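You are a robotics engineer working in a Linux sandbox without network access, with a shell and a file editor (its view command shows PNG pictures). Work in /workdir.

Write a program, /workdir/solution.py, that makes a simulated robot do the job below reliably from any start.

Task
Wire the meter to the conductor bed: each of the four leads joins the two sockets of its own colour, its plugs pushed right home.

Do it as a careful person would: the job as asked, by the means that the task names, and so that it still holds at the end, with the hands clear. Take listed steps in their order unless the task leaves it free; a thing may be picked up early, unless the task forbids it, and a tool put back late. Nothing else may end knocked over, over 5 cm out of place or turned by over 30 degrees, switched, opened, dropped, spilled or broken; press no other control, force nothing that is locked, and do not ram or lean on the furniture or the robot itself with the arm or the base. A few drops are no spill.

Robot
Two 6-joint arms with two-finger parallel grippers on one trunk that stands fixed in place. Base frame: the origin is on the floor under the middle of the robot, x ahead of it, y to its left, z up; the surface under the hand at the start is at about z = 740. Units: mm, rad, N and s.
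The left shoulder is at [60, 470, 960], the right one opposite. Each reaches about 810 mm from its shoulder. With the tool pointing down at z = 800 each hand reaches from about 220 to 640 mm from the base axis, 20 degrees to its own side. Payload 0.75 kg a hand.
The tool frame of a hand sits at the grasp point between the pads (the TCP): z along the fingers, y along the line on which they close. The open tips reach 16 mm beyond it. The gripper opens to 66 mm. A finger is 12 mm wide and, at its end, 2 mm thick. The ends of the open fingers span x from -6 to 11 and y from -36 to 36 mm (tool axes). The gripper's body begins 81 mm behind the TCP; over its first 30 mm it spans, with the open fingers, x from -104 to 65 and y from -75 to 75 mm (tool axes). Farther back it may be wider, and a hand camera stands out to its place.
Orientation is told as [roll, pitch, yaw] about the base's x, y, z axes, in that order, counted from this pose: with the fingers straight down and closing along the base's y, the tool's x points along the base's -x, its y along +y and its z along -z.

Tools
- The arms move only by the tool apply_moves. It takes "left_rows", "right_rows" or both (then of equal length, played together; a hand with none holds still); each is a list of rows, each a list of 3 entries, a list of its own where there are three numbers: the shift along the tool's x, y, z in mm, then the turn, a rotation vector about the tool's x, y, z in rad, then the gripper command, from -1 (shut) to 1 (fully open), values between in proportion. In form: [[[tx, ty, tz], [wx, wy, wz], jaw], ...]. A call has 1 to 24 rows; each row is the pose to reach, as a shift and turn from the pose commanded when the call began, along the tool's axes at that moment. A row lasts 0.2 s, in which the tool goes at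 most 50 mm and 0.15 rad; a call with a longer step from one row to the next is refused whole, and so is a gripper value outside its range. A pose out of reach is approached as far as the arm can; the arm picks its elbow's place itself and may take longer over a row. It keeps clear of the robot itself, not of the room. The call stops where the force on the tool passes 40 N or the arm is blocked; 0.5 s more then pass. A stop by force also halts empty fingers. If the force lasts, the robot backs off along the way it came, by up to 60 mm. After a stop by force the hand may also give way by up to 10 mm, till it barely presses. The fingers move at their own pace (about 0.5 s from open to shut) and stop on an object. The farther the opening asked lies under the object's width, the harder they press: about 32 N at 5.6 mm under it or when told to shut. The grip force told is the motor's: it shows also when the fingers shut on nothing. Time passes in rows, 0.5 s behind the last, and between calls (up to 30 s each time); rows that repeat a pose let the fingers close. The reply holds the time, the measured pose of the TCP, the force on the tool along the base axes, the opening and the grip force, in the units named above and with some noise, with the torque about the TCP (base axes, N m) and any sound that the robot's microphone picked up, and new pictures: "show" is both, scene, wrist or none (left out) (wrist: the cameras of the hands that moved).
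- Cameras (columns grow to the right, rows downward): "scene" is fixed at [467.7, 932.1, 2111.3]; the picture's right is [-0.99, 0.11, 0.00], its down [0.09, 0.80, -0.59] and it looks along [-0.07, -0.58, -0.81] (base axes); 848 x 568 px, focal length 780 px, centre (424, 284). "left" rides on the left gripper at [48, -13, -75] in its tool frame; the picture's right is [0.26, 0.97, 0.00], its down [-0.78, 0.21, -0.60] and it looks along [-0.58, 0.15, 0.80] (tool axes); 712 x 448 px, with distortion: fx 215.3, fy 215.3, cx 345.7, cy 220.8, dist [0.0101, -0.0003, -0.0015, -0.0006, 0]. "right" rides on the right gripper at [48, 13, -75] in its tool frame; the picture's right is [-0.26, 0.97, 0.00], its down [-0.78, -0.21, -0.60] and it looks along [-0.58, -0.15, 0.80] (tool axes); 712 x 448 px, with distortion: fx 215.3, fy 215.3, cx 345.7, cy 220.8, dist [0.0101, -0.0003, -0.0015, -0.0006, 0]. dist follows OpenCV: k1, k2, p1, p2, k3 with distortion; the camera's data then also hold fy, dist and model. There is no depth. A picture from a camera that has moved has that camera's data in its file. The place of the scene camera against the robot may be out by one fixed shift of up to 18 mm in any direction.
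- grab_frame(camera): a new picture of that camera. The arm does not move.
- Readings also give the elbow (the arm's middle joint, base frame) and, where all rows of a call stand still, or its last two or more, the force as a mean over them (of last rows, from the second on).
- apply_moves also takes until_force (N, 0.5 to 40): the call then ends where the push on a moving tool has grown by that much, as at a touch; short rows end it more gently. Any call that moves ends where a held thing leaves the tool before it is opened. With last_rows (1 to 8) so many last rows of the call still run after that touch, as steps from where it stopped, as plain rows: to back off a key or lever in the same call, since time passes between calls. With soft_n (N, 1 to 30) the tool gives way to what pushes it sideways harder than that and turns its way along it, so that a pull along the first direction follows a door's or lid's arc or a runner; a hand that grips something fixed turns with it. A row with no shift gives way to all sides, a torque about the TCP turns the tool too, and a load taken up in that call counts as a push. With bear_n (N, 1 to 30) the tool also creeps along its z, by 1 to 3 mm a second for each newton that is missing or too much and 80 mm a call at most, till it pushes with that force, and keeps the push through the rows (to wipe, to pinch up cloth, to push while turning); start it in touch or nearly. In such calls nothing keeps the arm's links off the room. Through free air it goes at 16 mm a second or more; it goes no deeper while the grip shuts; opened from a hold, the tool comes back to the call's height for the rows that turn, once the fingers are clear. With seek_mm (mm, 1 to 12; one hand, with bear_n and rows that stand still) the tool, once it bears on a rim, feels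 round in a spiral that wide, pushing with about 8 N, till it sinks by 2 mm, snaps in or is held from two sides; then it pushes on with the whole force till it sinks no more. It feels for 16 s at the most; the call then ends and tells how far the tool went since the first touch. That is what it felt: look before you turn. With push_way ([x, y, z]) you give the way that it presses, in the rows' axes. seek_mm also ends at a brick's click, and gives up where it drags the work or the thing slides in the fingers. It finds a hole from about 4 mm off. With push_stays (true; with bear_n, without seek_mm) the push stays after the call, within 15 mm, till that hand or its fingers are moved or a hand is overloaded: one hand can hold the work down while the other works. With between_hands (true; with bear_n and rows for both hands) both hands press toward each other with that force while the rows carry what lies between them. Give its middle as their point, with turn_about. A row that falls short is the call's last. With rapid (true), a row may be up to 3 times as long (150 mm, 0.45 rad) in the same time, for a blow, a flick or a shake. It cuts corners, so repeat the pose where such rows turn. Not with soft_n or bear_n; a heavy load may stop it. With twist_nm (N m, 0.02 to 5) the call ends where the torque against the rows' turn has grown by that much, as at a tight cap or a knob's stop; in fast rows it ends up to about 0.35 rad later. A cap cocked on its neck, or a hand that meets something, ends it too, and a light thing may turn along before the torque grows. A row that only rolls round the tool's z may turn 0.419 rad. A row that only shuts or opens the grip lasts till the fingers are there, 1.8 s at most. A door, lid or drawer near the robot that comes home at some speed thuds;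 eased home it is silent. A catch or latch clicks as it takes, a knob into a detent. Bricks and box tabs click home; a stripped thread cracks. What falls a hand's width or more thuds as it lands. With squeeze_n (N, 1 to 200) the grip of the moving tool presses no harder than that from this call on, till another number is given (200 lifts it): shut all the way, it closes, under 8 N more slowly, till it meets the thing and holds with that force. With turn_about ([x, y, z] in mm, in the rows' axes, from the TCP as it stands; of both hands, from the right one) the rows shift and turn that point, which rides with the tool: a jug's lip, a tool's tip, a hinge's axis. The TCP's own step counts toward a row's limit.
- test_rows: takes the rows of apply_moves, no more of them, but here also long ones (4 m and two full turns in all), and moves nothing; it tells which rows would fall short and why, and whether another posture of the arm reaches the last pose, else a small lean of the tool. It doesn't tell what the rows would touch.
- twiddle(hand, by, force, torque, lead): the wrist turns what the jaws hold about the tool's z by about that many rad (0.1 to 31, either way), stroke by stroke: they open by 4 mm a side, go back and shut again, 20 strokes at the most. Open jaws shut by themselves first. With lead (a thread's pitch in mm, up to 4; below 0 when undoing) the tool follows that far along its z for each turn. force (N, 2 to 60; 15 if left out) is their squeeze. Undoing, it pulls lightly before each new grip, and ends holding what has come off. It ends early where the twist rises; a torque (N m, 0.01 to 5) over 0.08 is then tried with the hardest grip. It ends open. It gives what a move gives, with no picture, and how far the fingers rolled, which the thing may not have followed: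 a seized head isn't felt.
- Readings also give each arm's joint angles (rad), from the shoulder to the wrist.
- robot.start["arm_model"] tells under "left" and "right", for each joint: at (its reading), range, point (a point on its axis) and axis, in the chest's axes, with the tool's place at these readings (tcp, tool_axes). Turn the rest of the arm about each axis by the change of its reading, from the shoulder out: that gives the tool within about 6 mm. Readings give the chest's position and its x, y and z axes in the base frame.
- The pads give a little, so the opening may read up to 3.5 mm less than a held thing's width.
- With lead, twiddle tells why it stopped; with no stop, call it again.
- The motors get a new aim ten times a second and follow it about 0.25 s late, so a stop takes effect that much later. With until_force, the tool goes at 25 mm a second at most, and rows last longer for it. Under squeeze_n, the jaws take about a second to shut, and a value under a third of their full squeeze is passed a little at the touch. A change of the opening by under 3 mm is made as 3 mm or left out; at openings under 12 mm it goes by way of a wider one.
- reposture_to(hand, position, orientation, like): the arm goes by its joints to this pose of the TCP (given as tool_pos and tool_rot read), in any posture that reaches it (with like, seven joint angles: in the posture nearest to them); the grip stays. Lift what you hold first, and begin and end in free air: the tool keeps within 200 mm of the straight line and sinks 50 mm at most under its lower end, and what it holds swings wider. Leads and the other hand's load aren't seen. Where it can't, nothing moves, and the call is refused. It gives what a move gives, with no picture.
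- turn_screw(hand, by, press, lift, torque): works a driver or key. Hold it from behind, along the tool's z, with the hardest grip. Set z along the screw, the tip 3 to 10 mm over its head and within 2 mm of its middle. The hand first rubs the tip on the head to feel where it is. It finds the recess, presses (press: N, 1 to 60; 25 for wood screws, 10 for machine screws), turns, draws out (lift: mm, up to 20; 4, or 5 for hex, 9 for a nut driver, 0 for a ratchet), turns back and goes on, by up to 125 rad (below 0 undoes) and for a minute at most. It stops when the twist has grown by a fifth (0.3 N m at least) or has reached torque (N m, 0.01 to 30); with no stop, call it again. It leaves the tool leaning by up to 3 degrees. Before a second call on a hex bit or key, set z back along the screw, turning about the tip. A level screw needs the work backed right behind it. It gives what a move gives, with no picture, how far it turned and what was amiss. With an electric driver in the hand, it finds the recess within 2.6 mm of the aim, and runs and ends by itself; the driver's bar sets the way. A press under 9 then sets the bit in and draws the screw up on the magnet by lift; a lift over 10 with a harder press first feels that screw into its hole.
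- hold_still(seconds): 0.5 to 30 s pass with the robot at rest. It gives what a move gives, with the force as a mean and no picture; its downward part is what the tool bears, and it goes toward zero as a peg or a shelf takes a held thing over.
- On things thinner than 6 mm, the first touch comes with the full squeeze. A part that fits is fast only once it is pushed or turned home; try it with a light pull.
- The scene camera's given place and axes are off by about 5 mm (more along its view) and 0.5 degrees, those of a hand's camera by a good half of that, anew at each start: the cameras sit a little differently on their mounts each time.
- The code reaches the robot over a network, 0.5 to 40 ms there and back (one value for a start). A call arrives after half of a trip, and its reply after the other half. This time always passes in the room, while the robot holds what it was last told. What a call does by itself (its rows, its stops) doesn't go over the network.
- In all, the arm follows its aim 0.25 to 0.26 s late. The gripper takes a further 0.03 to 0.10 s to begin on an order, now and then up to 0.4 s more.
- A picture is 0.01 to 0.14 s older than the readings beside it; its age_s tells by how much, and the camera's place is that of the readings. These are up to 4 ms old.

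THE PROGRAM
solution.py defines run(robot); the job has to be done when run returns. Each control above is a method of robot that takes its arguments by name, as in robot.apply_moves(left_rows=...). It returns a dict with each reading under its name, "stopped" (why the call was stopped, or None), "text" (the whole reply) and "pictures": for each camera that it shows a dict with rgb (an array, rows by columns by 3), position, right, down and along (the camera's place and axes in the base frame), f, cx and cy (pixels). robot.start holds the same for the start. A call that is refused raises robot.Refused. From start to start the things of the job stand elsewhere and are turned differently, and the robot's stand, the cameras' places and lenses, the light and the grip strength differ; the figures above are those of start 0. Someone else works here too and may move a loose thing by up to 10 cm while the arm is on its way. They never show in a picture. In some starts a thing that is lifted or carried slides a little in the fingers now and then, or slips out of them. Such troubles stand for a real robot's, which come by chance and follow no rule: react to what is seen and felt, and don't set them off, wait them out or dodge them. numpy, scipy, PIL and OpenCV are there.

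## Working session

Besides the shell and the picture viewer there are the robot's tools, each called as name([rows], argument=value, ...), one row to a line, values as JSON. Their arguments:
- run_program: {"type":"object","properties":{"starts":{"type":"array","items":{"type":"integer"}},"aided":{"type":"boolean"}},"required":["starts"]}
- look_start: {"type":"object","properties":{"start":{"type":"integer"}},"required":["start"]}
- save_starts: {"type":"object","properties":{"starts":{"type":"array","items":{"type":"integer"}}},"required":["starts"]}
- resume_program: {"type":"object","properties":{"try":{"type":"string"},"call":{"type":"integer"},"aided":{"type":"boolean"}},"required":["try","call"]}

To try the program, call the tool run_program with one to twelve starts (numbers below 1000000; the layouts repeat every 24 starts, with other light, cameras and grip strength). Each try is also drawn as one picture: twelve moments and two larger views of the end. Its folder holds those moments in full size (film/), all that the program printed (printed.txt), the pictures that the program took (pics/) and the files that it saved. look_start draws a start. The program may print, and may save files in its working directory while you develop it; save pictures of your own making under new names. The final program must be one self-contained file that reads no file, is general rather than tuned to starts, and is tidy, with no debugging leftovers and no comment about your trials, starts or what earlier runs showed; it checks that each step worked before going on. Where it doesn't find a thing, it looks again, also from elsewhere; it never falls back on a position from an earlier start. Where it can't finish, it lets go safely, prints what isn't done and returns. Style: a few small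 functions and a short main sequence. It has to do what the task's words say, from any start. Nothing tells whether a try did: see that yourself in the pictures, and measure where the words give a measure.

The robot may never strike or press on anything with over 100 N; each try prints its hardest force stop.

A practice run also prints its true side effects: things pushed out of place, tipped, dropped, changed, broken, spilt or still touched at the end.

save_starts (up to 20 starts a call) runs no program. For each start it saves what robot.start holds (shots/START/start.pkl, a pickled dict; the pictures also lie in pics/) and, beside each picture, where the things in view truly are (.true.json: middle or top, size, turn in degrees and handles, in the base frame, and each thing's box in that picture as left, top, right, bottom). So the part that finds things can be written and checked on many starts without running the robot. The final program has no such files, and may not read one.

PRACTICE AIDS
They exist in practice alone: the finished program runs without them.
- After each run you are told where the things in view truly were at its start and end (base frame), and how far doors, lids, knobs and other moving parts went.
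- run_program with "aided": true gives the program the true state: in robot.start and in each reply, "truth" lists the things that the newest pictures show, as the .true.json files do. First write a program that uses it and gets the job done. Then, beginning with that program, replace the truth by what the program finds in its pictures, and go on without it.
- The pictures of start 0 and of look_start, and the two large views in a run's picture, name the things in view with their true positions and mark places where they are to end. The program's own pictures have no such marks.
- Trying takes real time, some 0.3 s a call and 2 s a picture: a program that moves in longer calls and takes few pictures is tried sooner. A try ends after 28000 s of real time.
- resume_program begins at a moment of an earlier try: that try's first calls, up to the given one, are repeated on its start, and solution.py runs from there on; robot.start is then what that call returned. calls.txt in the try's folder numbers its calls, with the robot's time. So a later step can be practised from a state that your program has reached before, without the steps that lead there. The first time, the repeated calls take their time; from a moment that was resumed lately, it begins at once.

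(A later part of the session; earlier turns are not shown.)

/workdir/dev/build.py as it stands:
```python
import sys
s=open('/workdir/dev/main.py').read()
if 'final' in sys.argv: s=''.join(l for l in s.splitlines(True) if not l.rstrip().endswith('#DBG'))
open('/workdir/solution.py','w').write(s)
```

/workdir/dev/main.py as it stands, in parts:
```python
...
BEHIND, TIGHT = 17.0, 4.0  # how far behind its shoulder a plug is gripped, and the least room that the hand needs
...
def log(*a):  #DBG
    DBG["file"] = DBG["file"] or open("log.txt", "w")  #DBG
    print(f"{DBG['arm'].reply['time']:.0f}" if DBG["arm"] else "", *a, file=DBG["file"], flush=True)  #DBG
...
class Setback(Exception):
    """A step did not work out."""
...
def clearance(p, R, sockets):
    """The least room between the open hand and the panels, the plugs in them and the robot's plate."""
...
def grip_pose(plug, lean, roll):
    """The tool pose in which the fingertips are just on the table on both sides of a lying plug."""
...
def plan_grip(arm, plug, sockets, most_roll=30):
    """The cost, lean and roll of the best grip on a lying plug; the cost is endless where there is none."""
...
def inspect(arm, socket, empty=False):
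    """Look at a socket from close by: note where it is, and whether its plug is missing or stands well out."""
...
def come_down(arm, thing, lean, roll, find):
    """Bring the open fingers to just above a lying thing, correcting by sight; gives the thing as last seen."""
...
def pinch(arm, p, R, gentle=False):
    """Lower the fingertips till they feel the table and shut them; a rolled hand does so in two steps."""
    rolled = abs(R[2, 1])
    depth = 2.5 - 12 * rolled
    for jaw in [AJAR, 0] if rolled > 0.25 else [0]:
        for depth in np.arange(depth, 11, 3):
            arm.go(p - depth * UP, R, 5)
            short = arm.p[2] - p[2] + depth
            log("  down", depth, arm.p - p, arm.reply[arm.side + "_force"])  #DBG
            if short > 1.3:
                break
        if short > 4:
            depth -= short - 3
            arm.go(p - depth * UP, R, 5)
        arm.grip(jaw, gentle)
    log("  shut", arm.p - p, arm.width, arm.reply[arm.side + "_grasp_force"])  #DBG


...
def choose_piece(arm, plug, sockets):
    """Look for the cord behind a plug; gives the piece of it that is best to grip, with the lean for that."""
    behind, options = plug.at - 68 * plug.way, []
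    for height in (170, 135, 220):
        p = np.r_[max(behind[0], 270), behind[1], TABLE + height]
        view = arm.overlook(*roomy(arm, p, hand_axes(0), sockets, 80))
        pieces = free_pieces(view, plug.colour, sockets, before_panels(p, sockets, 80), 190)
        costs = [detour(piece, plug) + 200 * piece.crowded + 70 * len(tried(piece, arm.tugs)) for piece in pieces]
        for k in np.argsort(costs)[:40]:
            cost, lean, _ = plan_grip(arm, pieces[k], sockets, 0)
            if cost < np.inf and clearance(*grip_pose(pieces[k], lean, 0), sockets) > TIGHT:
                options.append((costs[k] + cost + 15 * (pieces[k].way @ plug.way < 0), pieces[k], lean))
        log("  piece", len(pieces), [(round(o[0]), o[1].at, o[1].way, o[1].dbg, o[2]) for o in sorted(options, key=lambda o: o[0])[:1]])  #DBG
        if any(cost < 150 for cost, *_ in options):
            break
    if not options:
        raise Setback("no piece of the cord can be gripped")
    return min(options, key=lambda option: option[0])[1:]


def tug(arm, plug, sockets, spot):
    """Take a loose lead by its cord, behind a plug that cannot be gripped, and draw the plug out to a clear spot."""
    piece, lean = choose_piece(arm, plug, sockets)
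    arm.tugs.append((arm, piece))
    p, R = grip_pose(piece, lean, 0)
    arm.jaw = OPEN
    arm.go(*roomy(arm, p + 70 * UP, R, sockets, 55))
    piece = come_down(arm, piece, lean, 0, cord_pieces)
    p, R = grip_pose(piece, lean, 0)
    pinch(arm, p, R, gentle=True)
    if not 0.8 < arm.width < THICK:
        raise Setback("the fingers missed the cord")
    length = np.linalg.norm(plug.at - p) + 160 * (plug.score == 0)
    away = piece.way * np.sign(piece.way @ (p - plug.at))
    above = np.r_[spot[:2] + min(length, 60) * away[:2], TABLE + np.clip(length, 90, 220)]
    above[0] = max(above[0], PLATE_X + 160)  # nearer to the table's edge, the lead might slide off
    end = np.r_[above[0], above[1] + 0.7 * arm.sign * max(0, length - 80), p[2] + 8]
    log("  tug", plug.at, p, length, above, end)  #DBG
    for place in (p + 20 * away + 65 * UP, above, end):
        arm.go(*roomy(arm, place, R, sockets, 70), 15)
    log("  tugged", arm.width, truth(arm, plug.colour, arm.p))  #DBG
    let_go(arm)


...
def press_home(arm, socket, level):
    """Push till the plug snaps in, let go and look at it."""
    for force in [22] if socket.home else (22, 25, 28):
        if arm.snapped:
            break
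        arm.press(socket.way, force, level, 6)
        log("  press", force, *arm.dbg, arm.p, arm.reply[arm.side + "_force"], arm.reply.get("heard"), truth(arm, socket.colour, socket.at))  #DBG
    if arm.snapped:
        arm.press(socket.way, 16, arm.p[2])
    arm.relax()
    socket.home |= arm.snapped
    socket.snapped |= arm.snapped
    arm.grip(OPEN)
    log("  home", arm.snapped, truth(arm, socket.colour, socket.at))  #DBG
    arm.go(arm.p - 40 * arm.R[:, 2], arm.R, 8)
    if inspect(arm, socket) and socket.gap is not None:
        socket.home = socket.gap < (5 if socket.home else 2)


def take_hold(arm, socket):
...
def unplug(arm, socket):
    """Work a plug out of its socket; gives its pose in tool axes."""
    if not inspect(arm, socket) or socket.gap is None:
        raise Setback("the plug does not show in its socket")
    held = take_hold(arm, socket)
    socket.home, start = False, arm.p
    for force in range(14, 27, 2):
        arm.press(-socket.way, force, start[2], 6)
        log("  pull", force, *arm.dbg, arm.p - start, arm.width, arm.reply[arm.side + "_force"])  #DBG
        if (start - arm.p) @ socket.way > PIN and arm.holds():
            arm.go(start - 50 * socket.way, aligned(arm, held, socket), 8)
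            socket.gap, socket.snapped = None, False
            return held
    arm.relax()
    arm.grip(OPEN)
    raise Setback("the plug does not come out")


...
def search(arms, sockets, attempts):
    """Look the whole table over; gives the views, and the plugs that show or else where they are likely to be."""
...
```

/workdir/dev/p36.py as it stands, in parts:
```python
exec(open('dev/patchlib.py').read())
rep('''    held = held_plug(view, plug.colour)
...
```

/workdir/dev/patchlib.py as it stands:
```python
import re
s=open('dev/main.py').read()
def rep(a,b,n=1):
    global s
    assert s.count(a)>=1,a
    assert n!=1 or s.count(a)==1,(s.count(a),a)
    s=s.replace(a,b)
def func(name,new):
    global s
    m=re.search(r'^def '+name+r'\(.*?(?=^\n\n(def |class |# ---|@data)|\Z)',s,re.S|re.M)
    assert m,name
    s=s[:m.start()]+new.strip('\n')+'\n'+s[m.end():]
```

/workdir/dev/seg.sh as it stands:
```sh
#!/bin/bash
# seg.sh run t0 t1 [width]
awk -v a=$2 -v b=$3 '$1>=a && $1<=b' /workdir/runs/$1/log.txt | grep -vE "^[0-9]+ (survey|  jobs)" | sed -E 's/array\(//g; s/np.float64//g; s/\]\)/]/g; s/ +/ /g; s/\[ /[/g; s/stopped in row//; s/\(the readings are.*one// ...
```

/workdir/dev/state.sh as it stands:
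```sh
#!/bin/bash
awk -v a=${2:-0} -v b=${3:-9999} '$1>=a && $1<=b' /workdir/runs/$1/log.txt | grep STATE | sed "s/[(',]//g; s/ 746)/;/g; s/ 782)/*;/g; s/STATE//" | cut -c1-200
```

```bash
cd /workdir; dev/seg.sh 051_start121 57 86 200; dev/seg.sh 051_start169 68 80 200;  dev/seg.sh 051_start169 124 135 200; dev/seg.sh 051_start121 238 256 200; dev/seg.sh 051_start131 294 304 200;  dev/seg.sh 049_start116 64 76 200; cat > dev/t47.py <<'EOF'
import re,glob,numpy as np
rows=[]
for f in sorted(glob.glob('runs/04[2689]_*/log.txt')+glob.glob('runs/051_*/log.txt')):
    L=open(f).read().splitlines(); roll=0; downs=[]; stop=0
    for i,l in enumerate(L):
        w=l.split()
        if len(w)<2: continue
        if w[1]=='grip':
            m=re.search(r'\[([^\]]*)\]',l); lean,roll=map(float,m.group(1).split()); downs=[]; stop=0
        if w[1]=='piece': roll=None
        if w[1]=='down' and w[2]!='[':
            m=re.findall(r'\[([^\]]*)\]',l)
            try: downs.append((float(w[2]),float(m[0].split()[2]),float(m[1].split(',')[2])))
            except: pass
        if w[1]=='STOP': stop=1
        if w[1]=='shut' and downs and roll is not None:
            m=re.findall(r'\[([^\]]*)\]',l); z=float(m[0].split()[2]); width=float(l.split(']')[1].split()[0])
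            nxt=L[i+1] if i+1<len(L) else ''
            low=np.nan
            if 'held [' in nxt: low=float(re.findall(r'\[([^\]]*)\]',nxt)[0].split()[2])
            rows.append((roll,downs[-1][0]+downs[-1][1],downs[-1][2],stop,z,width,low,len(downs)))
R=np.array(rows); print(len(R))
for lo,hi in ((0,8),(8,12),(12,15),(15,18),(18,22),(22,50)):
    k=(R[:,2]>=lo)&(R[:,2]<hi); print('force',lo,hi,k.sum(),'stops',R[k,3].sum(),'short',R[k,1].mean().round(1),'low',np.nanmean(R[k,6]).round(2),np.nanstd(R[k,6]).round(2))
for lo,hi in ((1.3,2),(2,2.5),(2.5,3),(3,3.5),(3.5,4),(4,5),(5,20)):
    k=(R[:,1]>=lo)&(R[:,1]<hi); print('short',lo,hi,k.sum(),'stops',R[k,3].sum(),'force',R[k,2].mean().round(1),'low',np.nanmean(R[k,6]).round(2),np.nanstd(R[k,6]).round(2), 'noheld',np.isnan(R[k,6]).sum())
print(R[R[:,3]>0].round(1))
EOF
python3 dev/t47.py
```

```text
57 JOB left red [235.24 150.12 746.2 ] -> [470.34 384.9 782.64]
72 again 60 [([244.44, 150.19, 751.06], -113, [0.85, 0.94, 0.27, 1.09]), ([293.52, 128.84, 748.92], -112, [0.94, 0.85, 1.5 , 1.3 ])] ([246.0, 155.0, 746.0], 90, 38.0)
72 grip 0.0 [22. 0.] room 21 0.27
74 again 24 [([248.11, 151.8 , 751.34], -113, [0.85, 0.93, 0.31, 1.08])] ([246.0, 155.0, 746.0], 90, 38.0)
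76 down 2.49 [0.28 -1.68 -1.41] [-4.9, 6.5, 11.0]
76 down 5.5 [0.78 -1.38 -1.41] [0.2, 3.9, 19.3]
78 STOP  1 (left hand): the force on the tool passed its limit at 54 N  [251.8 170.4 762.1]
80 shut [-4.62 0.02 -1.31] 11.5 26.6
82 held [12.75 0.18 0.8 -0.01 -0.01 0.93 0.87] 11.5 0.0
70 again 60 [([245.37, 150.21, 752.23], -114, [0.83, 0.93, 0.31, 1.08]), ([294.02, 129.19, 751.44], -112, [0.91, 0.84, 1.5 , 1.27])] ([246.0, 155.0, 746.0], 90, 38.0)
70 grip 0.0 [22. 0.] room 23 0.30
72 again 24 [([248.37, 151.96, 752.22], -113, [0.81, 0.94, 0.34, 1.08])] ([246.0, 155.0, 746.0], 90, 38.0)
74 down 2.5 [-0.92 0.41 -1.97] [0.5, 1.2, 9.2]
75 down 5.5 [-0.02 -0.09 -1.97] [-7.7, 13.5, 24.6]
75 STOP  1 (left hand): the force on the tool passed its limit at 43 N  [256. 169.4 763.1]
77 shut [-0.22 -0.89 -0.97] 11.5 33.1
79 held [13.45 0.3 0.11 -0.02 -0.01 0.92 0.85] 11.5 0.0
124 again 60 [([339.96, 97.91, 753.71], -70, [0.98, 1. , 0. , 1.26]), ([383.28, 165.48, 747.63], -72, [0.97, 0.81, 0.06, 1.17])] ([381.0, 168.0, 746.0], 90, 24.0)
126 again 60 [([339.39, 96.46, 749.62], -68, [1. , 1. , 0. , 1.35]), ([382.61, 164.54, 743.78], -70, [1. , 0.83, 0. , 1.34])] ([338.0, 98.0, 746.0], 90, -172.0)
126 grip 5.74 [22. 0.] room 59 0.0
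128 again 24 [([343.31, 100.36, 749.15], -67, [0.98, 1. , 0. , 1.3 ])] ([338.0, 98.0, 746.0], 90, -172.0)
130 down 2.49 [-1.27 -1.21 -1.68] [-1.1, 1.1, 10.7]
131 down 5.5 [-0.97 -1.31 -1.78] [-4.2, 5.4, 18.8]
131 STOP  1 (left hand): the force on the tool passed its limit at 40 N  [332.6 115.6 759.6]
133 shut [-2.87 -2.41 -2.08] 11.5 32.8
245 again 60 [([395.17, -106.67, 747.71], 127, [0.96, 0.93, 0. , 1.13]), ([350.93, -140.29, 746.97], 127, [1. , 0.91, 0. , 1.12])] ([397.0, -117.0, 746.0], 90, -102.0)
245 grip 56.13 [22. -30.] room 8 0.0
247 again 24 [([396.08, -104.13, 747.36], 128, [0.83, 0.98, 0. , 1.05])] ([397.0, -117.0, 746.0], 90, -102.0)
250 down -3.5 [-0.42 -1.43 7.68] [-18.5, -18.2, 22.9]
251 STOP  2 (right hand): the force on the tool passed its limit at 40 N  [402.4 -125.4 768. ]
251 SETBACK the move was stopped
296 again 60 [([411.74, -153.88, 748.6 ], 37, [1. , 0.94, 0. , 1.29])] ([407.0, -159.0, 746.0], 90, 128.0)
296 grip 6.86 [22. 0.] room 47 0.0
298 again 24 [([410.25, -154.31, 748.44], 37, [0.98, 1. , 0. , 1.23])] ([407.0, -159.0, 746.0], 90, 128.0)
300 down 2.5 [0.98 -0.74 -1.71] [-1.0, 0.6, 7.5]
300 down 5.5 [1.18 -0.54 -1.81] [-4.2, -4.2, 18.7]
301 STOP  1 (right hand): the force on the tool passed its limit at 40 N  [397.3 -169.5 759.2]
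303 shut [4.28 -4.14 -1.71] 11.6 26.8
68 again 60 [([289.24, -179.26, 741.02], 128, [0.98, 0.85, 0. , 1.21]), ([245.16, -200.48, 740.53], 128, [1. , 0.82, 0.06, 1.11])] ([254.0, -201.0, 746.0], 89, 128.0)
68 grip 0.0 [22. 0.] room 17 0.05
70 again 24 [([244.02, -197.24, 743.31], 128, [0.96, 0.93, 0.24, 1.23])] ([254.0, -201.0, 746.0], 89, 128.0)
72 down 2.5 [1.63 -0.1 0.05] [-5.9, -8.8, 14.3]
73 STOP  1 (right hand): the force on the tool passed its limit at 45 N  [255. -215.2 755.7]
74 shut [-1.27 -2.2 0.05] 11.4 33.8
568
force 0 8 90 stops 0.0 short 2.5 low -0.75 1.88
force 8 12 244 stops 1.0 short 2.7 low -0.29 1.81
force 12 15 116 stops 4.0 short 3.1 low -0.2 1.84
force 15 18 68 stops 3.0 short 3.6 low -0.75 2.27
force 18 22 37 stops 5.0 short 3.8 low -0.47 2.18
force 22 50 8 stops 2.0 short 4.1 low 0.18 1.59
short 1.3 2 124 stops 2.0 force 9.4 low -0.33 1.86 noheld 4
short 2 2.5 79 stops 1.0 force 9.2 low -0.16 1.77 noheld 1
short 2.5 3 87 stops 2.0 force 11.2 low -0.25 1.6 noheld 0
short 3 3.5 97 stops 0.0 force 12.1 low -0.47 2.0 noheld 2
short 3.5 4 89 stops 4.0 force 13.5 low -0.74 2.46 noheld 1
short 4 5 77 stops 5.0 force 14.4 low -0.42 1.72 noheld 3
short 5 20 14 stops 1.0 force 14.3 low -1.42 1.08 noheld 1
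[[  0.    2.2  13.9   1.   -0.5  11.3   0.9   1. ]
 [  0.    4.1  19.    1.   -1.1  11.5  -0.2   2. ]
 [-20.    1.4  12.8   1.    0.4  11.9   0.6   2. ]
 [  0.    2.7   9.7   1.    0.3  11.6  -0.1   1. ]
 [-10.    4.6  14.6   1.    1.9  11.5  -3.    1. ]
 [  0.    5.9  19.6   1.    1.8  11.4  -1.2   1. ]
 [ 20.    4.   17.5   1.   -6.9   0.    nan   4. ]
 [  0.    4.1  22.    1.   -1.4  11.4   1.5   2. ]
 [  0.    1.9  17.1   1.   -0.3  11.5  -0.    1. ]
 [ 30.    3.5  16.5   1.    2.7  11.3  -8.1   3. ]
 [  0.    2.6  14.3   1.    0.   11.4   0.2   1. ]
 [  0.    4.1  19.3   1.   -1.3  11.5   0.8   2. ]
 [  0.    3.7  18.7   1.   -1.7  11.6   1.    2. ]
 [  0.    3.5  24.6   1.   -1.   11.5   0.1   2. ]
 [  0.    3.7  18.8   1.   -2.1  11.5   0.5   2. ]]
```

```bash
cd /workdir; cat > dev/p37.py <<'EOF'
exec(open('dev/patchlib.py').read())
rep('''    if not inspect(arm, socket) or socket.gap is None:
        raise Setback("the plug does not show in its socket")
''','''    inspect(arm, socket)
    if socket.gap is None:
        raise Setback("the plug is no longer in its socket")
''')
rep('for depth in np.arange(depth, 11, 3):','for depth in np.arange(depth, 11, 2):')
rep('''gives the piece of it that is best to grip, with the lean for that."""''','''gives the piece of it that is best to grip, with the lean and roll for that."""''')
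rep('for height in (170, 135, 220):','for height, most_roll in ((170, 0), (135, 10), (220, 20)):')
rep('''            cost, lean, _ = plan_grip(arm, pieces[k], sockets, 0)
            if cost < np.inf and clearance(*grip_pose(pieces[k], lean, 0), sockets) > TIGHT:
                options.append((costs[k] + cost + 15 * (pieces[k].way @ plug.way < 0), pieces[k], lean))
''','''            cost, lean, roll = plan_grip(arm, pieces[k], sockets, most_roll)
            if cost < np.inf and clearance(*grip_pose(pieces[k], lean, roll), sockets) > TIGHT:
                options.append((costs[k] + cost + 15 * (pieces[k].way @ plug.way < 0), pieces[k], lean, roll))
''')
rep('o[1].dbg, o[2]) for o in','o[1].dbg, o[2], o[3]) for o in')
rep('''    piece, lean = choose_piece(arm, plug, sockets)
    arm.tugs.append((arm, piece))
    p, R = grip_pose(piece, lean, 0)
''','''    piece, lean, roll = choose_piece(arm, plug, sockets)
    arm.tugs.append((arm, piece))
    p, R = grip_pose(piece, lean, roll)
''')
rep('''    piece = come_down(arm, piece, lean, 0, cord_pieces)
    p, R = grip_pose(piece, lean, 0)
''','''    piece = come_down(arm, piece, lean, roll, cord_pieces)
    p, R = grip_pose(piece, lean, roll)
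''')
open('dev/main.py','w').write(s)
EOF
python3 dev/p37.py; diff dev/main.py dev/main_050.py | grep -c '^<'; grep -v '#DBG' dev/main.py | awk 'length>120'; dev/seg.sh 051_start145 518 680 210; dev/seg.sh 051_start130 513 542 200; dev/state.sh 051_start130 420 830 | cut -c1-170
```

```text
14
518 STATE [('blu', 467, -180, 782), ('blu', 467, 25, 782), ('red', 467, 380, 782), ('red', 467, 125, 782), ('bla', 370, -113, 746), ('bla', 363, -57, 746), ('yel', 467, 280, 782), ('yel', 467, 75, 782)]
518 JOB right black [370.15 -52.12 746.2 ] -> [475.43 -19.73 783.42]
526 again 60 [([378.28, -111.7 , 748.62], 24, [0.96, 0.97, 0.18, 1.26]), ([370.22, -53.79, 749.5 ], 42, [0.91, 0.81, 1.5 , 1.18])] ([363.0, -57.0, 746.0], 90, -20.0)
526 grip 0.0 [22. 0.] room 51 1.5
526 HEMMED
532 STATE [('blu', 467, -180, 782), ('blu', 467, 25, 782), ('red', 467, 380, 782), ('red', 467, 125, 782), ('bla', 370, -113, 746), ('bla', 363, -57, 746), ('yel', 467, 280, 782), ('yel', 467, 75, 782)]
532 JOB left black [371.2 -49.65 746.2 ] -> [475.43 -19.73 783.42]
541 again 60 [([380.58, -106.46, 740.8 ], 23, [0.98, 0.99, 0. , 1.24]), ([376.75, -45.98, 733.29], 40, [0.91, 0.69, 1.5 , 1.16])] ([363.0, -57.0, 746.0], 90, -20.0)
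541 grip 30.0 [22. -30.] room 66 1.5
543 again 24 [([374.41, -41.93, 740.19], 42, [0.81, 0.67, 1.5 , 1.07])] ([363.0, -57.0, 746.0], 90, -46.0)
544 again 24 [([374.07, -42.58, 740.82], 42, [0.83, 0.76, 1.5 , 1.14])] ([363.0, -57.0, 746.0], 90, -37.0)
546 down -3.5 [1.11 -1.49 7.48] [-6.9, 16.9, 5.1]
549 down -3.5 [0.81 -0.29 3.98] [5.4, -15.3, -4.8]
550 down -0.5 [0.91 -1.39 3.58] [-4.3, 12.0, 7.6]
555 shut [0.61 -1.99 0.18] 0.0 16.2
555 HEMMED
567 piece 42 [(122, [265.99, -147.24, 746.2 ], [-0.92, -0.38, -0. ], [0.7 , 0.02], (0.38))]
578 again 24 [([318.41, -116.24, 746.2 ], 30, [0.93, 0.43]), ([288.97, -133.24, 746.2 ], -150, [0.93, 0.43]), ([322.55, -136.52, 746.2 ], 7, [0.83, 0.5 ]), ([288.84, -140.96, 746.2 ], -172, [0.83, 0.5 ])] ([370
578 again 24 [([263.4 , -144.23, 746.2 ], 23, [0.8 , 0.31]), ([231.99, -157.24, 746.2 ], -158, [0.8 , 0.31]), ([264.69, -138.74, 746.2 ], 0, [0.78, 0.41]), ([230.69, -138.74, 746.2 ], -180, [0.78, 0.41])] ([370
580 down 2.5 [1.04 1.11 5.46] [-10.1, -15.0, 23.5]
587 shut [2.54 -3.79 5.56] 16.4 8.7
587 SETBACK the fingers missed the cord
604 STATE [('blu', 467, -180, 782), ('blu', 467, 25, 782), ('red', 467, 380, 782), ('red', 467, 125, 782), ('bla', 369, -108, 746), ('bla', 384, -76, 746), ('yel', 467, 280, 782), ('yel', 467, 75, 782)]
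604 JOB right black [392.95 -69.53 746.2 ] -> [475.43 -19.73 783.42]
604 HEMMED
607 piece 26 [(89, [340.93, -115.85, 746.2 ], [0.87, 0.5 , 0. ], [0.82, 0.34], (0.38))]
611 again 24 [([348.93, -127.85, 746.2 ], 30, [0.77, 0.5 ]), ([319.48, -144.85, 746.2 ], -150, [0.77, 0.5 ]), ([342.93, -117.85, 746.2 ], 30, [0.76, 0.41]), ([313.48, -134.85, 746.2 ], -150, [0.76, 0.41])] ([36
613 down 2.5 [0.38 2.65 3.86] [-4.7, -3.2, 21.1]
617 shut [5.78 -4.05 3.56] 3.5 11.0
617 tug [392.95 -69.53 746.2 ] [325.42 -127.95 757.64] 90.02 [340. -30. 830.02] [340. -37.02 765.64]
623 tugged 3.5 ([399.0, 12.0, 746.0], 90, 36.0)
632 STATE [('blu', 467, -180, 782), ('blu', 467, 25, 782), ('red', 467, 380, 782), ('red', 467, 125, 782), ('bla', 399, -107, 747), ('bla', 398, 11, 746), ('yel', 467, 280, 782), ('yel', 467, 75, 782)]
632 JOB right black [406.03 20.98 746.2 ] -> [475.43 -19.73 783.42]
636 again 60 [([405.35, 14.95, 750.46], 41, [1. , 0.98, 0. , 1.27])] ([398.0, 11.0, 746.0], 89, 40.0)
636 grip 0.0 [22. 0.] room 26 0.0
638 again 24 [([404.53, 13.08, 750.36], 41, [0.94, 0.97, 0. , 1.13])] ([398.0, 11.0, 746.0], 89, 40.0)
640 down 2.5 [1.45 1.52 -0.7 ] [-4.5, -8.1, 3.4]
641 shut [2.85 1.02 -0.6 ] 11.5 33.1
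644 held [13.08 -0.05 -0.15 0.02 -0.02 0.85 0.86] 11.5 0.0
652 sight 45 0 ring [472.06 -27.03 786.53] [-0. 0.01 0.01] [1. 0.91 -0.03] tip-ring [-41.22 7.27 -1.28] [0. 0.05 -0.09] ([409.0, -16.0, 781.0], 92, 159.0)
652 held [13.26 0.6 0.4 0.02 -0.01 0.92 0.87] 11.5
653 sight 20 0 ring [472.14 -28.19 785.69] [-0. 0. -0.] [1. 0.67 -0.01] tip-ring [-20.15 0.02 0.44] [0. 0.04 -0.08] ([430.0, -25.0, 780.0], 91, 125.0)
661 enter [0. -0.5] [1.37 0.68 0.3 ] [1.47 0.78 -0. ] [1.77 0.73 -0.2 ] [10.43 -1.06 2.23] [-16.6, -5.0, -2.5] ([460.0, -26.0, 782.0], 91, -170.0)
665 press 22 1 1.7 [456.3 -29.6 797.1] [-21.2, -6.9, 0.5] snap ([467.0, -26.0, 782.0], 91, -145.0)
669 home True ([467.0, -25.0, 782.0], 91, -129.0)
671 inspect right black [472.14 -28.19 785.7 ] seated [470.76 -27.35 785.38 0.01 0. 3.46 0.96 0.84 0. ] ring None ([467.0, -25.0, 782.0], 91, -129.0)
678 STATE [('blu', 467, -180, 782), ('blu', 467, 25, 782), ('red', 467, 380, 782), ('red', 467, 125, 782), ('bla', 395, -122, 747), ('bla', 467, -25, 782), ('yel', 467, 280, 782), ('yel', 467, 75, 782)]
678 JOB right black [404.12 -124.35 746.2 ] -> [471.63 -283.28 784.27]
513 STATE [('blu', 341, -200, 747), ('blu', 517, -25, 782), ('red', 517, 75, 782), ('red', 517, 330, 782), ('bla', 517, -75, 782), ('yel', 517, 25, 782), ('yel', 436, -209, 746)]
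513 JOB right yellow [446.81 -212.41 746.2 ] -> None
519 again 60 [([444.3 , -200.34, 750.23], -34, [1. , 0.97, 0. , 1.33])] ([436.0, -209.0, 746.0], 90, 110.0)
519 grip 0.0 [22. 0.] room 31 0.0
521 again 24 [([441.65, -198.66, 749.56], -34, [1. , 0.99, 0. , 1.34])] ([436.0, -209.0, 746.0], 90, 110.0)
523 down 2.5 [-0.17 -2.25 -1.09] [-3.9, -2.2, 10.9]
524 shut [0.13 -0.25 -1.19] 11.4 32.9
527 held [13.54 0.4 1.63 0. -0. 0.92 0.87] 11.4 0.0
527 lay down [290. 30. 746.2]
541 STATE [('blu', 188, 72, 538), ('blu', 517, -25, 782), ('red', 517, 75, 782), ('red', 517, 330, 782), ('bla', 517, -75, 782), ('yel', 517, 25, 782), ('yel', 312, -10, 746)]
541 JOB right black [434.06 -93.24 746.2 ] -> [522.95 -317.51 788.62]
427  [blu 503 236 747) blu 517 -25*; red 517 75*; red 517 330*; bla 389 -106; bla 517 -75*; yel 517 25*; yel 435 -207;]
513  [blu 341 -200 747) blu 517 -25*; red 517 75*; red 517 330*; bla 517 -75*; yel 517 25*; yel 436 -209;]
541  [blu 188 72 538) blu 517 -25*; red 517 75*; red 517 330*; bla 517 -75*; yel 517 25*; yel 312 -10;]
615  [blu 187 71 538) blu 517 -25*; red 517 75*; red 517 330*; bla 517 -330*; bla 516 -76*; yel 517 25*; yel 312 -10;]
671  [blu 180 90 621) blu 517 -25*; red 517 75*; red 517 330*; bla 517 -330*; bla 516 -76*; yel 517 25*; yel 517 230*;]
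772  [blu 359 -216 747) blu 517 -25*; red 517 75*; red 517 330*; bla 517 -330*; bla 516 -76*; yel 517 25*; yel 517 230*;]
818  [blu 517 -230*; blu 517 -25*; red 517 75*; red 517 330*; bla 517 -330*; bla 516 -75*; yel 517 25*; yel 517 230*;]
```

```bash
cd /workdir; cp dev/main.py dev/main_052.py; python3 dev/build.py; python3 -c "import ast;ast.parse(open('solution.py').read())"
```

```text
(no output)
```

run_program(starts=[187,211,235,193,217,134,135,136,137,138,140,149], aided=true)

```text
start 187: the program ran to its end; ended at 719 s after 370 calls; force stops 0; side effects: none; picture: runs/052_start187/film.png
truly, at the start (base frame, mm): blue meter lead middle [363.0, 361.0, 743.0]; blue banana plug middle [291.0, 215.0, 746.0], turned -109.0 degrees; blue banana plug middle [361.0, 202.0, 746.0], turned -7.0 degrees; red meter lead middle [288.0, 295.0, 743.0]; red banana plug middle [266.0, 138.0, 746.0], turned 25.0 degrees; red banana plug middle [320.0, 139.0, 746.0], turned 162.0 degrees; black meter lead middle [446.0, -228.0, 743.0]; black banana plug middle [387.0, -95.0, 746.0], turned 1.0 degrees; black banana plug middle [432.0, -66.0, 746.0], turned -115.0 degrees; yellow meter lead middle [331.0, -109.0, 743.0]; yellow banana plug middle [242.0, 16.0, 746.0], turned -24.0 degrees; yellow banana plug middle [286.0, 47.0, 746.0], turned -22.0 degrees
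truly, at the end (base frame, mm): blue meter lead middle [375.0, 49.0, 762.0]; blue banana plug middle [467.0, -130.0, 782.0], turned -91.0 degrees; blue banana plug middle [467.0, 75.0, 782.0], turned -158.0 degrees; red meter lead middle [356.0, 289.0, 759.0]; red banana plug middle [467.0, 430.0, 782.0], turned -92.0 degrees; red banana plug middle [467.0, 175.0, 782.0], turned -172.0 degrees; black meter lead middle [350.0, -101.0, 756.0]; black banana plug middle [467.0, -230.0, 782.0], turned 104.0 degrees; black banana plug middle [467.0, 25.0, 782.0], turned -90.0 degrees; yellow meter lead middle [322.0, 226.0, 754.0]; yellow banana plug middle [467.0, 330.0, 782.0], turned 91.0 degrees; yellow banana plug middle [467.0, 125.0, 782.0], turned -142.0 degrees

start 211: the program ran to its end; ended at 896 s after 443 calls; force stops 0; side effects: none; picture: runs/052_start211/film.png
truly, at the start (base frame, mm): blue meter lead middle [363.0, 361.0, 743.0]; blue banana plug middle [291.0, 215.0, 746.0], turned -109.0 degrees; blue banana plug middle [361.0, 202.0, 746.0], turned -7.0 degrees; red meter lead middle [288.0, 295.0, 743.0]; red banana plug middle [266.0, 138.0, 746.0], turned 25.0 degrees; red banana plug middle [320.0, 139.0, 746.0], turned 162.0 degrees; black meter lead middle [446.0, -228.0, 743.0]; black banana plug middle [387.0, -95.0, 746.0], turned 1.0 degrees; black banana plug middle [432.0, -66.0, 746.0], turned -115.0 degrees; yellow meter lead middle [331.0, -109.0, 743.0]; yellow banana plug middle [242.0, 16.0, 746.0], turned -24.0 degrees; yellow banana plug middle [286.0, 47.0, 746.0], turned -22.0 degrees
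truly, at the end (base frame, mm): blue meter lead middle [349.0, -41.0, 758.0]; blue banana plug middle [467.0, 75.0, 782.0], turned -96.0 degrees; blue banana plug middle [467.0, -130.0, 782.0], turned 90.0 degrees; red meter lead middle [339.0, 301.0, 774.0]; red banana plug middle [467.0, 430.0, 782.0], turned -90.0 degrees; red banana plug middle [467.0, 175.0, 782.0], turned 90.0 degrees; black meter lead middle [348.0, -96.0, 758.0]; black banana plug middle [467.0, -230.0, 782.0], turned 96.0 degrees; black banana plug middle [467.0, 25.0, 782.0], turned -100.0 degrees; yellow meter lead middle [322.0, 233.0, 755.0]; yellow banana plug middle [467.0, 330.0, 782.0], turned 90.0 degrees; yellow banana plug middle [467.0, 125.0, 782.0], turned -105.0 degrees

start 235: the program ran to its end; ended at 789 s after 387 calls; force stops 0; side effects: none; picture: runs/052_start235/film.png
truly, at the start (base frame, mm): blue meter lead middle [363.0, 361.0, 743.0]; blue banana plug middle [291.0, 215.0, 746.0], turned -109.0 degrees; blue banana plug middle [361.0, 202.0, 746.0], turned -7.0 degrees; red meter lead middle [288.0, 295.0, 743.0]; red banana plug middle [266.0, 138.0, 746.0], turned 25.0 degrees; red banana plug middle [320.0, 139.0, 746.0], turned 162.0 degrees; black meter lead middle [446.0, -228.0, 743.0]; black banana plug middle [387.0, -95.0, 746.0], turned 1.0 degrees; black banana plug middle [432.0, -66.0, 746.0], turned -115.0 degrees; yellow meter lead middle [331.0, -109.0, 743.0]; yellow banana plug middle [242.0, 16.0, 746.0], turned -24.0 degrees; yellow banana plug middle [286.0, 47.0, 746.0], turned -22.0 degrees
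truly, at the end (base frame, mm): blue meter lead middle [378.0, 53.0, 765.0]; blue banana plug middle [467.0, -130.0, 782.0], turned -92.0 degrees; blue banana plug middle [467.0, 75.0, 782.0], turned -98.0 degrees; red meter lead middle [355.0, 293.0, 755.0]; red banana plug middle [467.0, 430.0, 782.0], turned -90.0 degrees; red banana plug middle [467.0, 174.0, 782.0], turned -170.0 degrees; black meter lead middle [353.0, -106.0, 756.0]; black banana plug middle [467.0, -230.0, 782.0], turned 108.0 degrees; black banana plug middle [467.0, 24.0, 782.0], turned -115.0 degrees; yellow meter lead middle [361.0, 203.0, 761.0]; yellow banana plug middle [467.0, 125.0, 782.0], turned -90.0 degrees; yellow banana plug middle [467.0, 330.0, 782.0], turned -92.0 degrees

start 193: the program ran to its end; ended at 744 s after 377 calls; force stops 2, the hardest at 52 N; side effects: none; picture: runs/052_start193/film.png
truly, at the start (base frame, mm): blue meter lead middle [289.0, 219.0, 747.0]; blue banana plug middle [351.0, 75.0, 746.0], turned -44.0 degrees; blue banana plug middle [396.0, 104.0, 746.0], turned 179.0 degrees; red meter lead middle [333.0, 288.0, 743.0]; red banana plug middle [246.0, 155.0, 746.0], turned 38.0 degrees; red banana plug middle [295.0, 134.0, 746.0], turned 131.0 degrees; black meter lead middle [433.0, -275.0, 743.0]; black banana plug middle [353.0, -148.0, 746.0], turned -3.0 degrees; black banana plug middle [397.0, -117.0, 746.0], turned -102.0 degrees; yellow meter lead middle [234.0, -146.0, 743.0]; yellow banana plug middle [247.0, 13.0, 746.0], turned -78.0 degrees; yellow banana plug middle [299.0, -1.0, 746.0], turned -44.0 degrees
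truly, at the end (base frame, mm): blue meter lead middle [344.0, -72.0, 764.0]; blue banana plug middle [467.0, 25.0, 782.0], turned -100.0 degrees; blue banana plug middle [467.0, -180.0, 782.0], turned 90.0 degrees; red meter lead middle [369.0, 252.0, 761.0]; red banana plug middle [467.0, 380.0, 782.0], turned -92.0 degrees; red banana plug middle [467.0, 125.0, 782.0], turned -98.0 degrees; black meter lead middle [344.0, -142.0, 763.0]; black banana plug middle [467.0, -280.0, 782.0], turned 95.0 degrees; black banana plug middle [467.0, -25.0, 782.0], turned 95.0 degrees; yellow meter lead middle [344.0, 134.0, 762.0]; yellow banana plug middle [467.0, 75.0, 782.0], turned 92.0 degrees; yellow banana plug middle [467.0, 280.0, 782.0], turned -99.0 degrees

start 217: the program ran to its end; ended at 954 s after 485 calls; force stops 2, the hardest at 41 N; side effects: none; picture: runs/052_start217/film.png
truly, at the start (base frame, mm): blue meter lead middle [289.0, 219.0, 747.0]; blue banana plug middle [351.0, 75.0, 746.0], turned -44.0 degrees; blue banana plug middle [396.0, 104.0, 746.0], turned 179.0 degrees; red meter lead middle [333.0, 288.0, 743.0]; red banana plug middle [246.0, 155.0, 746.0], turned 38.0 degrees; red banana plug middle [295.0, 134.0, 746.0], turned 131.0 degrees; black meter lead middle [433.0, -275.0, 743.0]; black banana plug middle [353.0, -148.0, 746.0], turned -3.0 degrees; black banana plug middle [397.0, -117.0, 746.0], turned -102.0 degrees; yellow meter lead middle [234.0, -146.0, 743.0]; yellow banana plug middle [247.0, 13.0, 746.0], turned -78.0 degrees; yellow banana plug middle [299.0, -1.0, 746.0], turned -44.0 degrees
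truly, at the end (base frame, mm): blue meter lead middle [398.0, -113.0, 771.0]; blue banana plug middle [467.0, -180.0, 782.0], turned 90.0 degrees; blue banana plug middle [467.0, 24.0, 782.0], turned -121.0 degrees; red meter lead middle [369.0, 254.0, 754.0]; red banana plug middle [467.0, 380.0, 782.0], turned -92.0 degrees; red banana plug middle [467.0, 125.0, 782.0], turned -101.0 degrees; black meter lead middle [330.0, -162.0, 763.0]; black banana plug middle [467.0, -25.0, 782.0], turned 89.0 degrees; black banana plug middle [467.0, -280.0, 782.0], turned 97.0 degrees; yellow meter lead middle [322.0, 175.0, 754.0]; yellow banana plug middle [467.0, 280.0, 782.0], turned -98.0 degrees; yellow banana plug middle [467.0, 75.0, 782.0], turned -104.0 degrees

start 134: the program ran to its end; ended at 985 s after 486 calls; force stops 1, the hardest at 40 N; side effects: none; picture: runs/052_start134/film.png
truly, at the start (base frame, mm): blue meter lead middle [478.0, 104.0, 742.0]; blue banana plug middle [430.0, -42.0, 746.0], turned -2.0 degrees; blue banana plug middle [481.0, -57.0, 746.0], turned 12.0 degrees; red meter lead middle [371.0, 204.0, 743.0]; red banana plug middle [287.0, 68.0, 746.0], turned 59.0 degrees; red banana plug middle [337.0, 48.0, 746.0], turned 56.0 degrees; black meter lead middle [306.0, -198.0, 743.0]; black banana plug middle [321.0, -40.0, 746.0], turned -60.0 degrees; black banana plug middle [373.0, -54.0, 746.0], turned -148.0 degrees; yellow meter lead middle [447.0, -421.0, 743.0]; yellow banana plug middle [394.0, -271.0, 746.0], turned -55.0 degrees; yellow banana plug middle [448.0, -262.0, 746.0], turned -20.0 degrees
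truly, at the end (base frame, mm): blue meter lead middle [371.0, -194.0, 756.0]; blue banana plug middle [517.0, -280.0, 782.0], turned 88.0 degrees; blue banana plug middle [517.0, -75.0, 782.0], turned -90.0 degrees; red meter lead middle [402.0, 154.0, 755.0]; red banana plug middle [517.0, 280.0, 782.0], turned 157.0 degrees; red banana plug middle [517.0, 25.0, 782.0], turned 93.0 degrees; black meter lead middle [406.0, -260.0, 759.0]; black banana plug middle [517.0, -125.0, 782.0], turned -99.0 degrees; black banana plug middle [517.0, -380.0, 782.0], turned 92.0 degrees; yellow meter lead middle [372.0, 75.0, 756.0]; yellow banana plug middle [517.0, 180.0, 782.0], turned 102.0 degrees; yellow banana plug middle [517.0, -25.0, 782.0], turned -90.0 degrees

start 135: the program ran to its end; ended at 823 s after 406 calls; force stops 1, the hardest at 40 N; side effects: none; picture: runs/052_start135/film.png
truly, at the start (base frame, mm): blue meter lead middle [420.0, 332.0, 743.0]; blue banana plug middle [437.0, 174.0, 746.0], turned 105.0 degrees; blue banana plug middle [489.0, 189.0, 746.0], turned 157.0 degrees; red meter lead middle [379.0, 210.0, 743.0]; red banana plug middle [341.0, 75.0, 746.0], turned -5.0 degrees; red banana plug middle [388.0, 48.0, 746.0], turned 115.0 degrees; black meter lead middle [438.0, -203.0, 743.0]; black banana plug middle [423.0, -44.0, 746.0], turned -50.0 degrees; black banana plug middle [477.0, -48.0, 746.0], turned -137.0 degrees; yellow meter lead middle [316.0, -294.0, 743.0]; yellow banana plug middle [342.0, -137.0, 746.0], turned -83.0 degrees; yellow banana plug middle [393.0, -155.0, 746.0], turned -49.0 degrees
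truly, at the end (base frame, mm): blue meter lead middle [374.0, -112.0, 755.0]; blue banana plug middle [517.0, -230.0, 782.0], turned -90.0 degrees; blue banana plug middle [517.0, -25.0, 782.0], turned 92.0 degrees; red meter lead middle [395.0, 209.0, 759.0]; red banana plug middle [517.0, 330.0, 782.0], turned -91.0 degrees; red banana plug middle [517.0, 75.0, 782.0], turned 86.0 degrees; black meter lead middle [388.0, -207.0, 773.0]; black banana plug middle [517.0, -75.0, 782.0], turned 81.0 degrees; black banana plug middle [517.0, -330.0, 782.0], turned 90.0 degrees; yellow meter lead middle [375.0, 129.0, 769.0]; yellow banana plug middle [517.0, 25.0, 782.0], turned -90.0 degrees; yellow banana plug middle [517.0, 230.0, 782.0], turned -90.0 degrees

start 136: the program ran to its end; ended at 793 s after 390 calls; force stops 0; side effects: none; picture: runs/052_start136/film.png
truly, at the start (base frame, mm): blue meter lead middle [316.0, 183.0, 743.0]; blue banana plug middle [386.0, 37.0, 746.0], turned 59.0 degrees; blue banana plug middle [431.0, 73.0, 746.0], turned -114.0 degrees; red meter lead middle [366.0, 223.0, 744.0]; red banana plug middle [257.0, 108.0, 746.0], turned -121.0 degrees; red banana plug middle [302.0, 76.0, 746.0], turned -124.0 degrees; black meter lead middle [479.0, -297.0, 743.0]; black banana plug middle [401.0, -171.0, 746.0], turned 6.0 degrees; black banana plug middle [445.0, -138.0, 746.0], turned -104.0 degrees; yellow meter lead middle [288.0, -160.0, 743.0]; yellow banana plug middle [244.0, -7.0, 746.0], turned -58.0 degrees; yellow banana plug middle [298.0, -1.0, 746.0], turned -23.0 degrees
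truly, at the end (base frame, mm): blue meter lead middle [370.0, -129.0, 756.0]; blue banana plug middle [517.0, -230.0, 782.0], turned 101.0 degrees; blue banana plug middle [517.0, -25.0, 782.0], turned 90.0 degrees; red meter lead middle [470.0, 253.0, 753.0]; red banana plug middle [517.0, 330.0, 782.0], turned -98.0 degrees; red banana plug middle [517.0, 75.0, 782.0], turned 95.0 degrees; black meter lead middle [428.0, -190.0, 762.0]; black banana plug middle [517.0, -75.0, 782.0], turned -110.0 degrees; black banana plug middle [517.0, -330.0, 782.0], turned 92.0 degrees; yellow meter lead middle [371.0, 128.0, 755.0]; yellow banana plug middle [517.0, 230.0, 782.0], turned 98.0 degrees; yellow banana plug middle [517.0, 25.0, 782.0], turned 92.0 degrees

start 137: the program ran to its end; ended at 717 s after 359 calls; force stops 2, the hardest at 40 N; side effects: none; picture: runs/052_start137/film.png
truly, at the start (base frame, mm): blue meter lead middle [416.0, 217.0, 744.0]; blue banana plug middle [350.0, 75.0, 746.0], turned 150.0 degrees; blue banana plug middle [402.0, 60.0, 746.0], turned 145.0 degrees; red meter lead middle [338.0, 352.0, 743.0]; red banana plug middle [336.0, 192.0, 746.0], turned 79.0 degrees; red banana plug middle [390.0, 201.0, 746.0], turned 100.0 degrees; black meter lead middle [351.0, -293.0, 743.0]; black banana plug middle [368.0, -134.0, 746.0], turned -61.0 degrees; black banana plug middle [420.0, -149.0, 746.0], turned -149.0 degrees; yellow meter lead middle [279.0, -170.0, 743.0]; yellow banana plug middle [235.0, -17.0, 746.0], turned -58.0 degrees; yellow banana plug middle [289.0, -11.0, 746.0], turned -24.0 degrees
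truly, at the end (base frame, mm): blue meter lead middle [411.0, -106.0, 760.0]; blue banana plug middle [517.0, -25.0, 782.0], turned 91.0 degrees; blue banana plug middle [517.0, -230.0, 782.0], turned 103.0 degrees; red meter lead middle [398.0, 205.0, 756.0]; red banana plug middle [517.0, 330.0, 782.0], turned -94.0 degrees; red banana plug middle [517.0, 75.0, 782.0], turned 143.0 degrees; black meter lead middle [420.0, -155.0, 762.0]; black banana plug middle [517.0, -330.0, 782.0], turned 93.0 degrees; black banana plug middle [517.0, -75.0, 782.0], turned 98.0 degrees; yellow meter lead middle [417.0, 53.0, 762.0]; yellow banana plug middle [517.0, 230.0, 782.0], turned 91.0 degrees; yellow banana plug middle [517.0, 25.0, 782.0], turned -91.0 degrees

start 138: the program ran to its end; ended at 695 s after 349 calls; force stops 0; side effects: none; picture: runs/052_start138/film.png
truly, at the start (base frame, mm): blue meter lead middle [484.0, 244.0, 743.0]; blue banana plug middle [413.0, 114.0, 746.0], turned 39.0 degrees; blue banana plug middle [458.0, 84.0, 746.0], turned 101.0 degrees; red meter lead middle [247.0, 183.0, 743.0]; red banana plug middle [242.0, 23.0, 746.0], turned 89.0 degrees; red banana plug middle [296.0, 31.0, 746.0], turned 86.0 degrees; black meter lead middle [302.0, -265.0, 743.0]; black banana plug middle [353.0, -116.0, 746.0], turned 2.0 degrees; black banana plug middle [401.0, -139.0, 746.0], turned -71.0 degrees; yellow meter lead middle [339.0, -161.0, 743.0]; yellow banana plug middle [382.0, -11.0, 746.0], turned -52.0 degrees; yellow banana plug middle [434.0, -29.0, 746.0], turned -63.0 degrees
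truly, at the end (base frame, mm): blue meter lead middle [382.0, -92.0, 755.0]; blue banana plug middle [517.0, -230.0, 782.0], turned 112.0 degrees; blue banana plug middle [517.0, -25.0, 782.0], turned 91.0 degrees; red meter lead middle [397.0, 204.0, 758.0]; red banana plug middle [517.0, 330.0, 782.0], turned -95.0 degrees; red banana plug middle [517.0, 75.0, 782.0], turned -96.0 degrees; black meter lead middle [378.0, -201.0, 754.0]; black banana plug middle [517.0, -75.0, 782.0], turned -108.0 degrees; black banana plug middle [517.0, -330.0, 782.0], turned 92.0 degrees; yellow meter lead middle [378.0, 100.0, 754.0]; yellow banana plug middle [517.0, 230.0, 782.0], turned -106.0 degrees; yellow banana plug middle [517.0, 25.0, 782.0], turned -91.0 degrees

start 140: the program ran to its end; ended at 872 s after 439 calls; force stops 3, the hardest at 52 N; side effects: none; picture: runs/052_start140/film.png
truly, at the start (base frame, mm): blue meter lead middle [416.0, 243.0, 743.0]; blue banana plug middle [368.0, 91.0, 746.0], turned 86.0 degrees; blue banana plug middle [421.0, 84.0, 746.0], turned 131.0 degrees; red meter lead middle [239.0, 337.0, 743.0]; red banana plug middle [270.0, 180.0, 746.0], turned 90.0 degrees; red banana plug middle [321.0, 200.0, 746.0], turned 112.0 degrees; black meter lead middle [309.0, -256.0, 743.0]; black banana plug middle [369.0, -109.0, 746.0], turned -46.0 degrees; black banana plug middle [416.0, -137.0, 746.0], turned -176.0 degrees; yellow meter lead middle [363.0, -321.0, 744.0]; yellow banana plug middle [254.0, -201.0, 746.0], turned 128.0 degrees; yellow banana plug middle [299.0, -180.0, 747.0], turned 128.0 degrees
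truly, at the end (base frame, mm): blue meter lead middle [373.0, -125.0, 757.0]; blue banana plug middle [517.0, -230.0, 782.0], turned -90.0 degrees; blue banana plug middle [517.0, -25.0, 782.0], turned 90.0 degrees; red meter lead middle [399.0, 204.0, 755.0]; red banana plug middle [517.0, 330.0, 782.0], turned -95.0 degrees; red banana plug middle [517.0, 75.0, 782.0], turned -98.0 degrees; black meter lead middle [421.0, -207.0, 754.0]; black banana plug middle [517.0, -330.0, 782.0], turned 91.0 degrees; black banana plug middle [517.0, -75.0, 782.0], turned -100.0 degrees; yellow meter lead middle [389.0, 126.0, 757.0]; yellow banana plug middle [517.0, 25.0, 782.0], turned -91.0 degrees; yellow banana plug middle [517.0, 230.0, 782.0], turned -98.0 degrees

start 149: the program ran to its end; ended at 863 s after 421 calls; force stops 1, the hardest at 40 N; side effects: none; picture: runs/052_start149/film.png
truly, at the start (base frame, mm): blue meter lead middle [409.0, 288.0, 743.0]; blue banana plug middle [441.0, 132.0, 746.0], turned 115.0 degrees; blue banana plug middle [491.0, 152.0, 746.0], turned 161.0 degrees; red meter lead middle [343.0, 135.0, 743.0]; red banana plug middle [267.0, -5.0, 746.0], turned 63.0 degrees; red banana plug middle [318.0, -22.0, 746.0], turned 59.0 degrees; black meter lead middle [465.0, -328.0, 743.0]; black banana plug middle [384.0, -197.0, 746.0], turned 14.0 degrees; black banana plug middle [430.0, -170.0, 746.0], turned -101.0 degrees; yellow meter lead middle [350.0, -196.0, 743.0]; yellow banana plug middle [372.0, -54.0, 746.0], turned -35.0 degrees; yellow banana plug middle [426.0, -53.0, 746.0], turned -120.0 degrees
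truly, at the end (base frame, mm): blue meter lead middle [388.0, -173.0, 760.0]; blue banana plug middle [517.0, -75.0, 782.0], turned 97.0 degrees; blue banana plug middle [517.0, -280.0, 782.0], turned 100.0 degrees; red meter lead middle [407.0, 154.0, 759.0]; red banana plug middle [517.0, 280.0, 782.0], turned -89.0 degrees; red banana plug middle [517.0, 25.0, 782.0], turned 91.0 degrees; black meter lead middle [391.0, -260.0, 764.0]; black banana plug middle [517.0, -380.0, 782.0], turned 90.0 degrees; black banana plug middle [517.0, -125.0, 782.0], turned 98.0 degrees; yellow meter lead middle [373.0, 86.0, 754.0]; yellow banana plug middle [517.0, 180.0, 782.0], turned 92.0 degrees; yellow banana plug middle [517.0, -25.0, 782.0], turned -94.0 degrees
```

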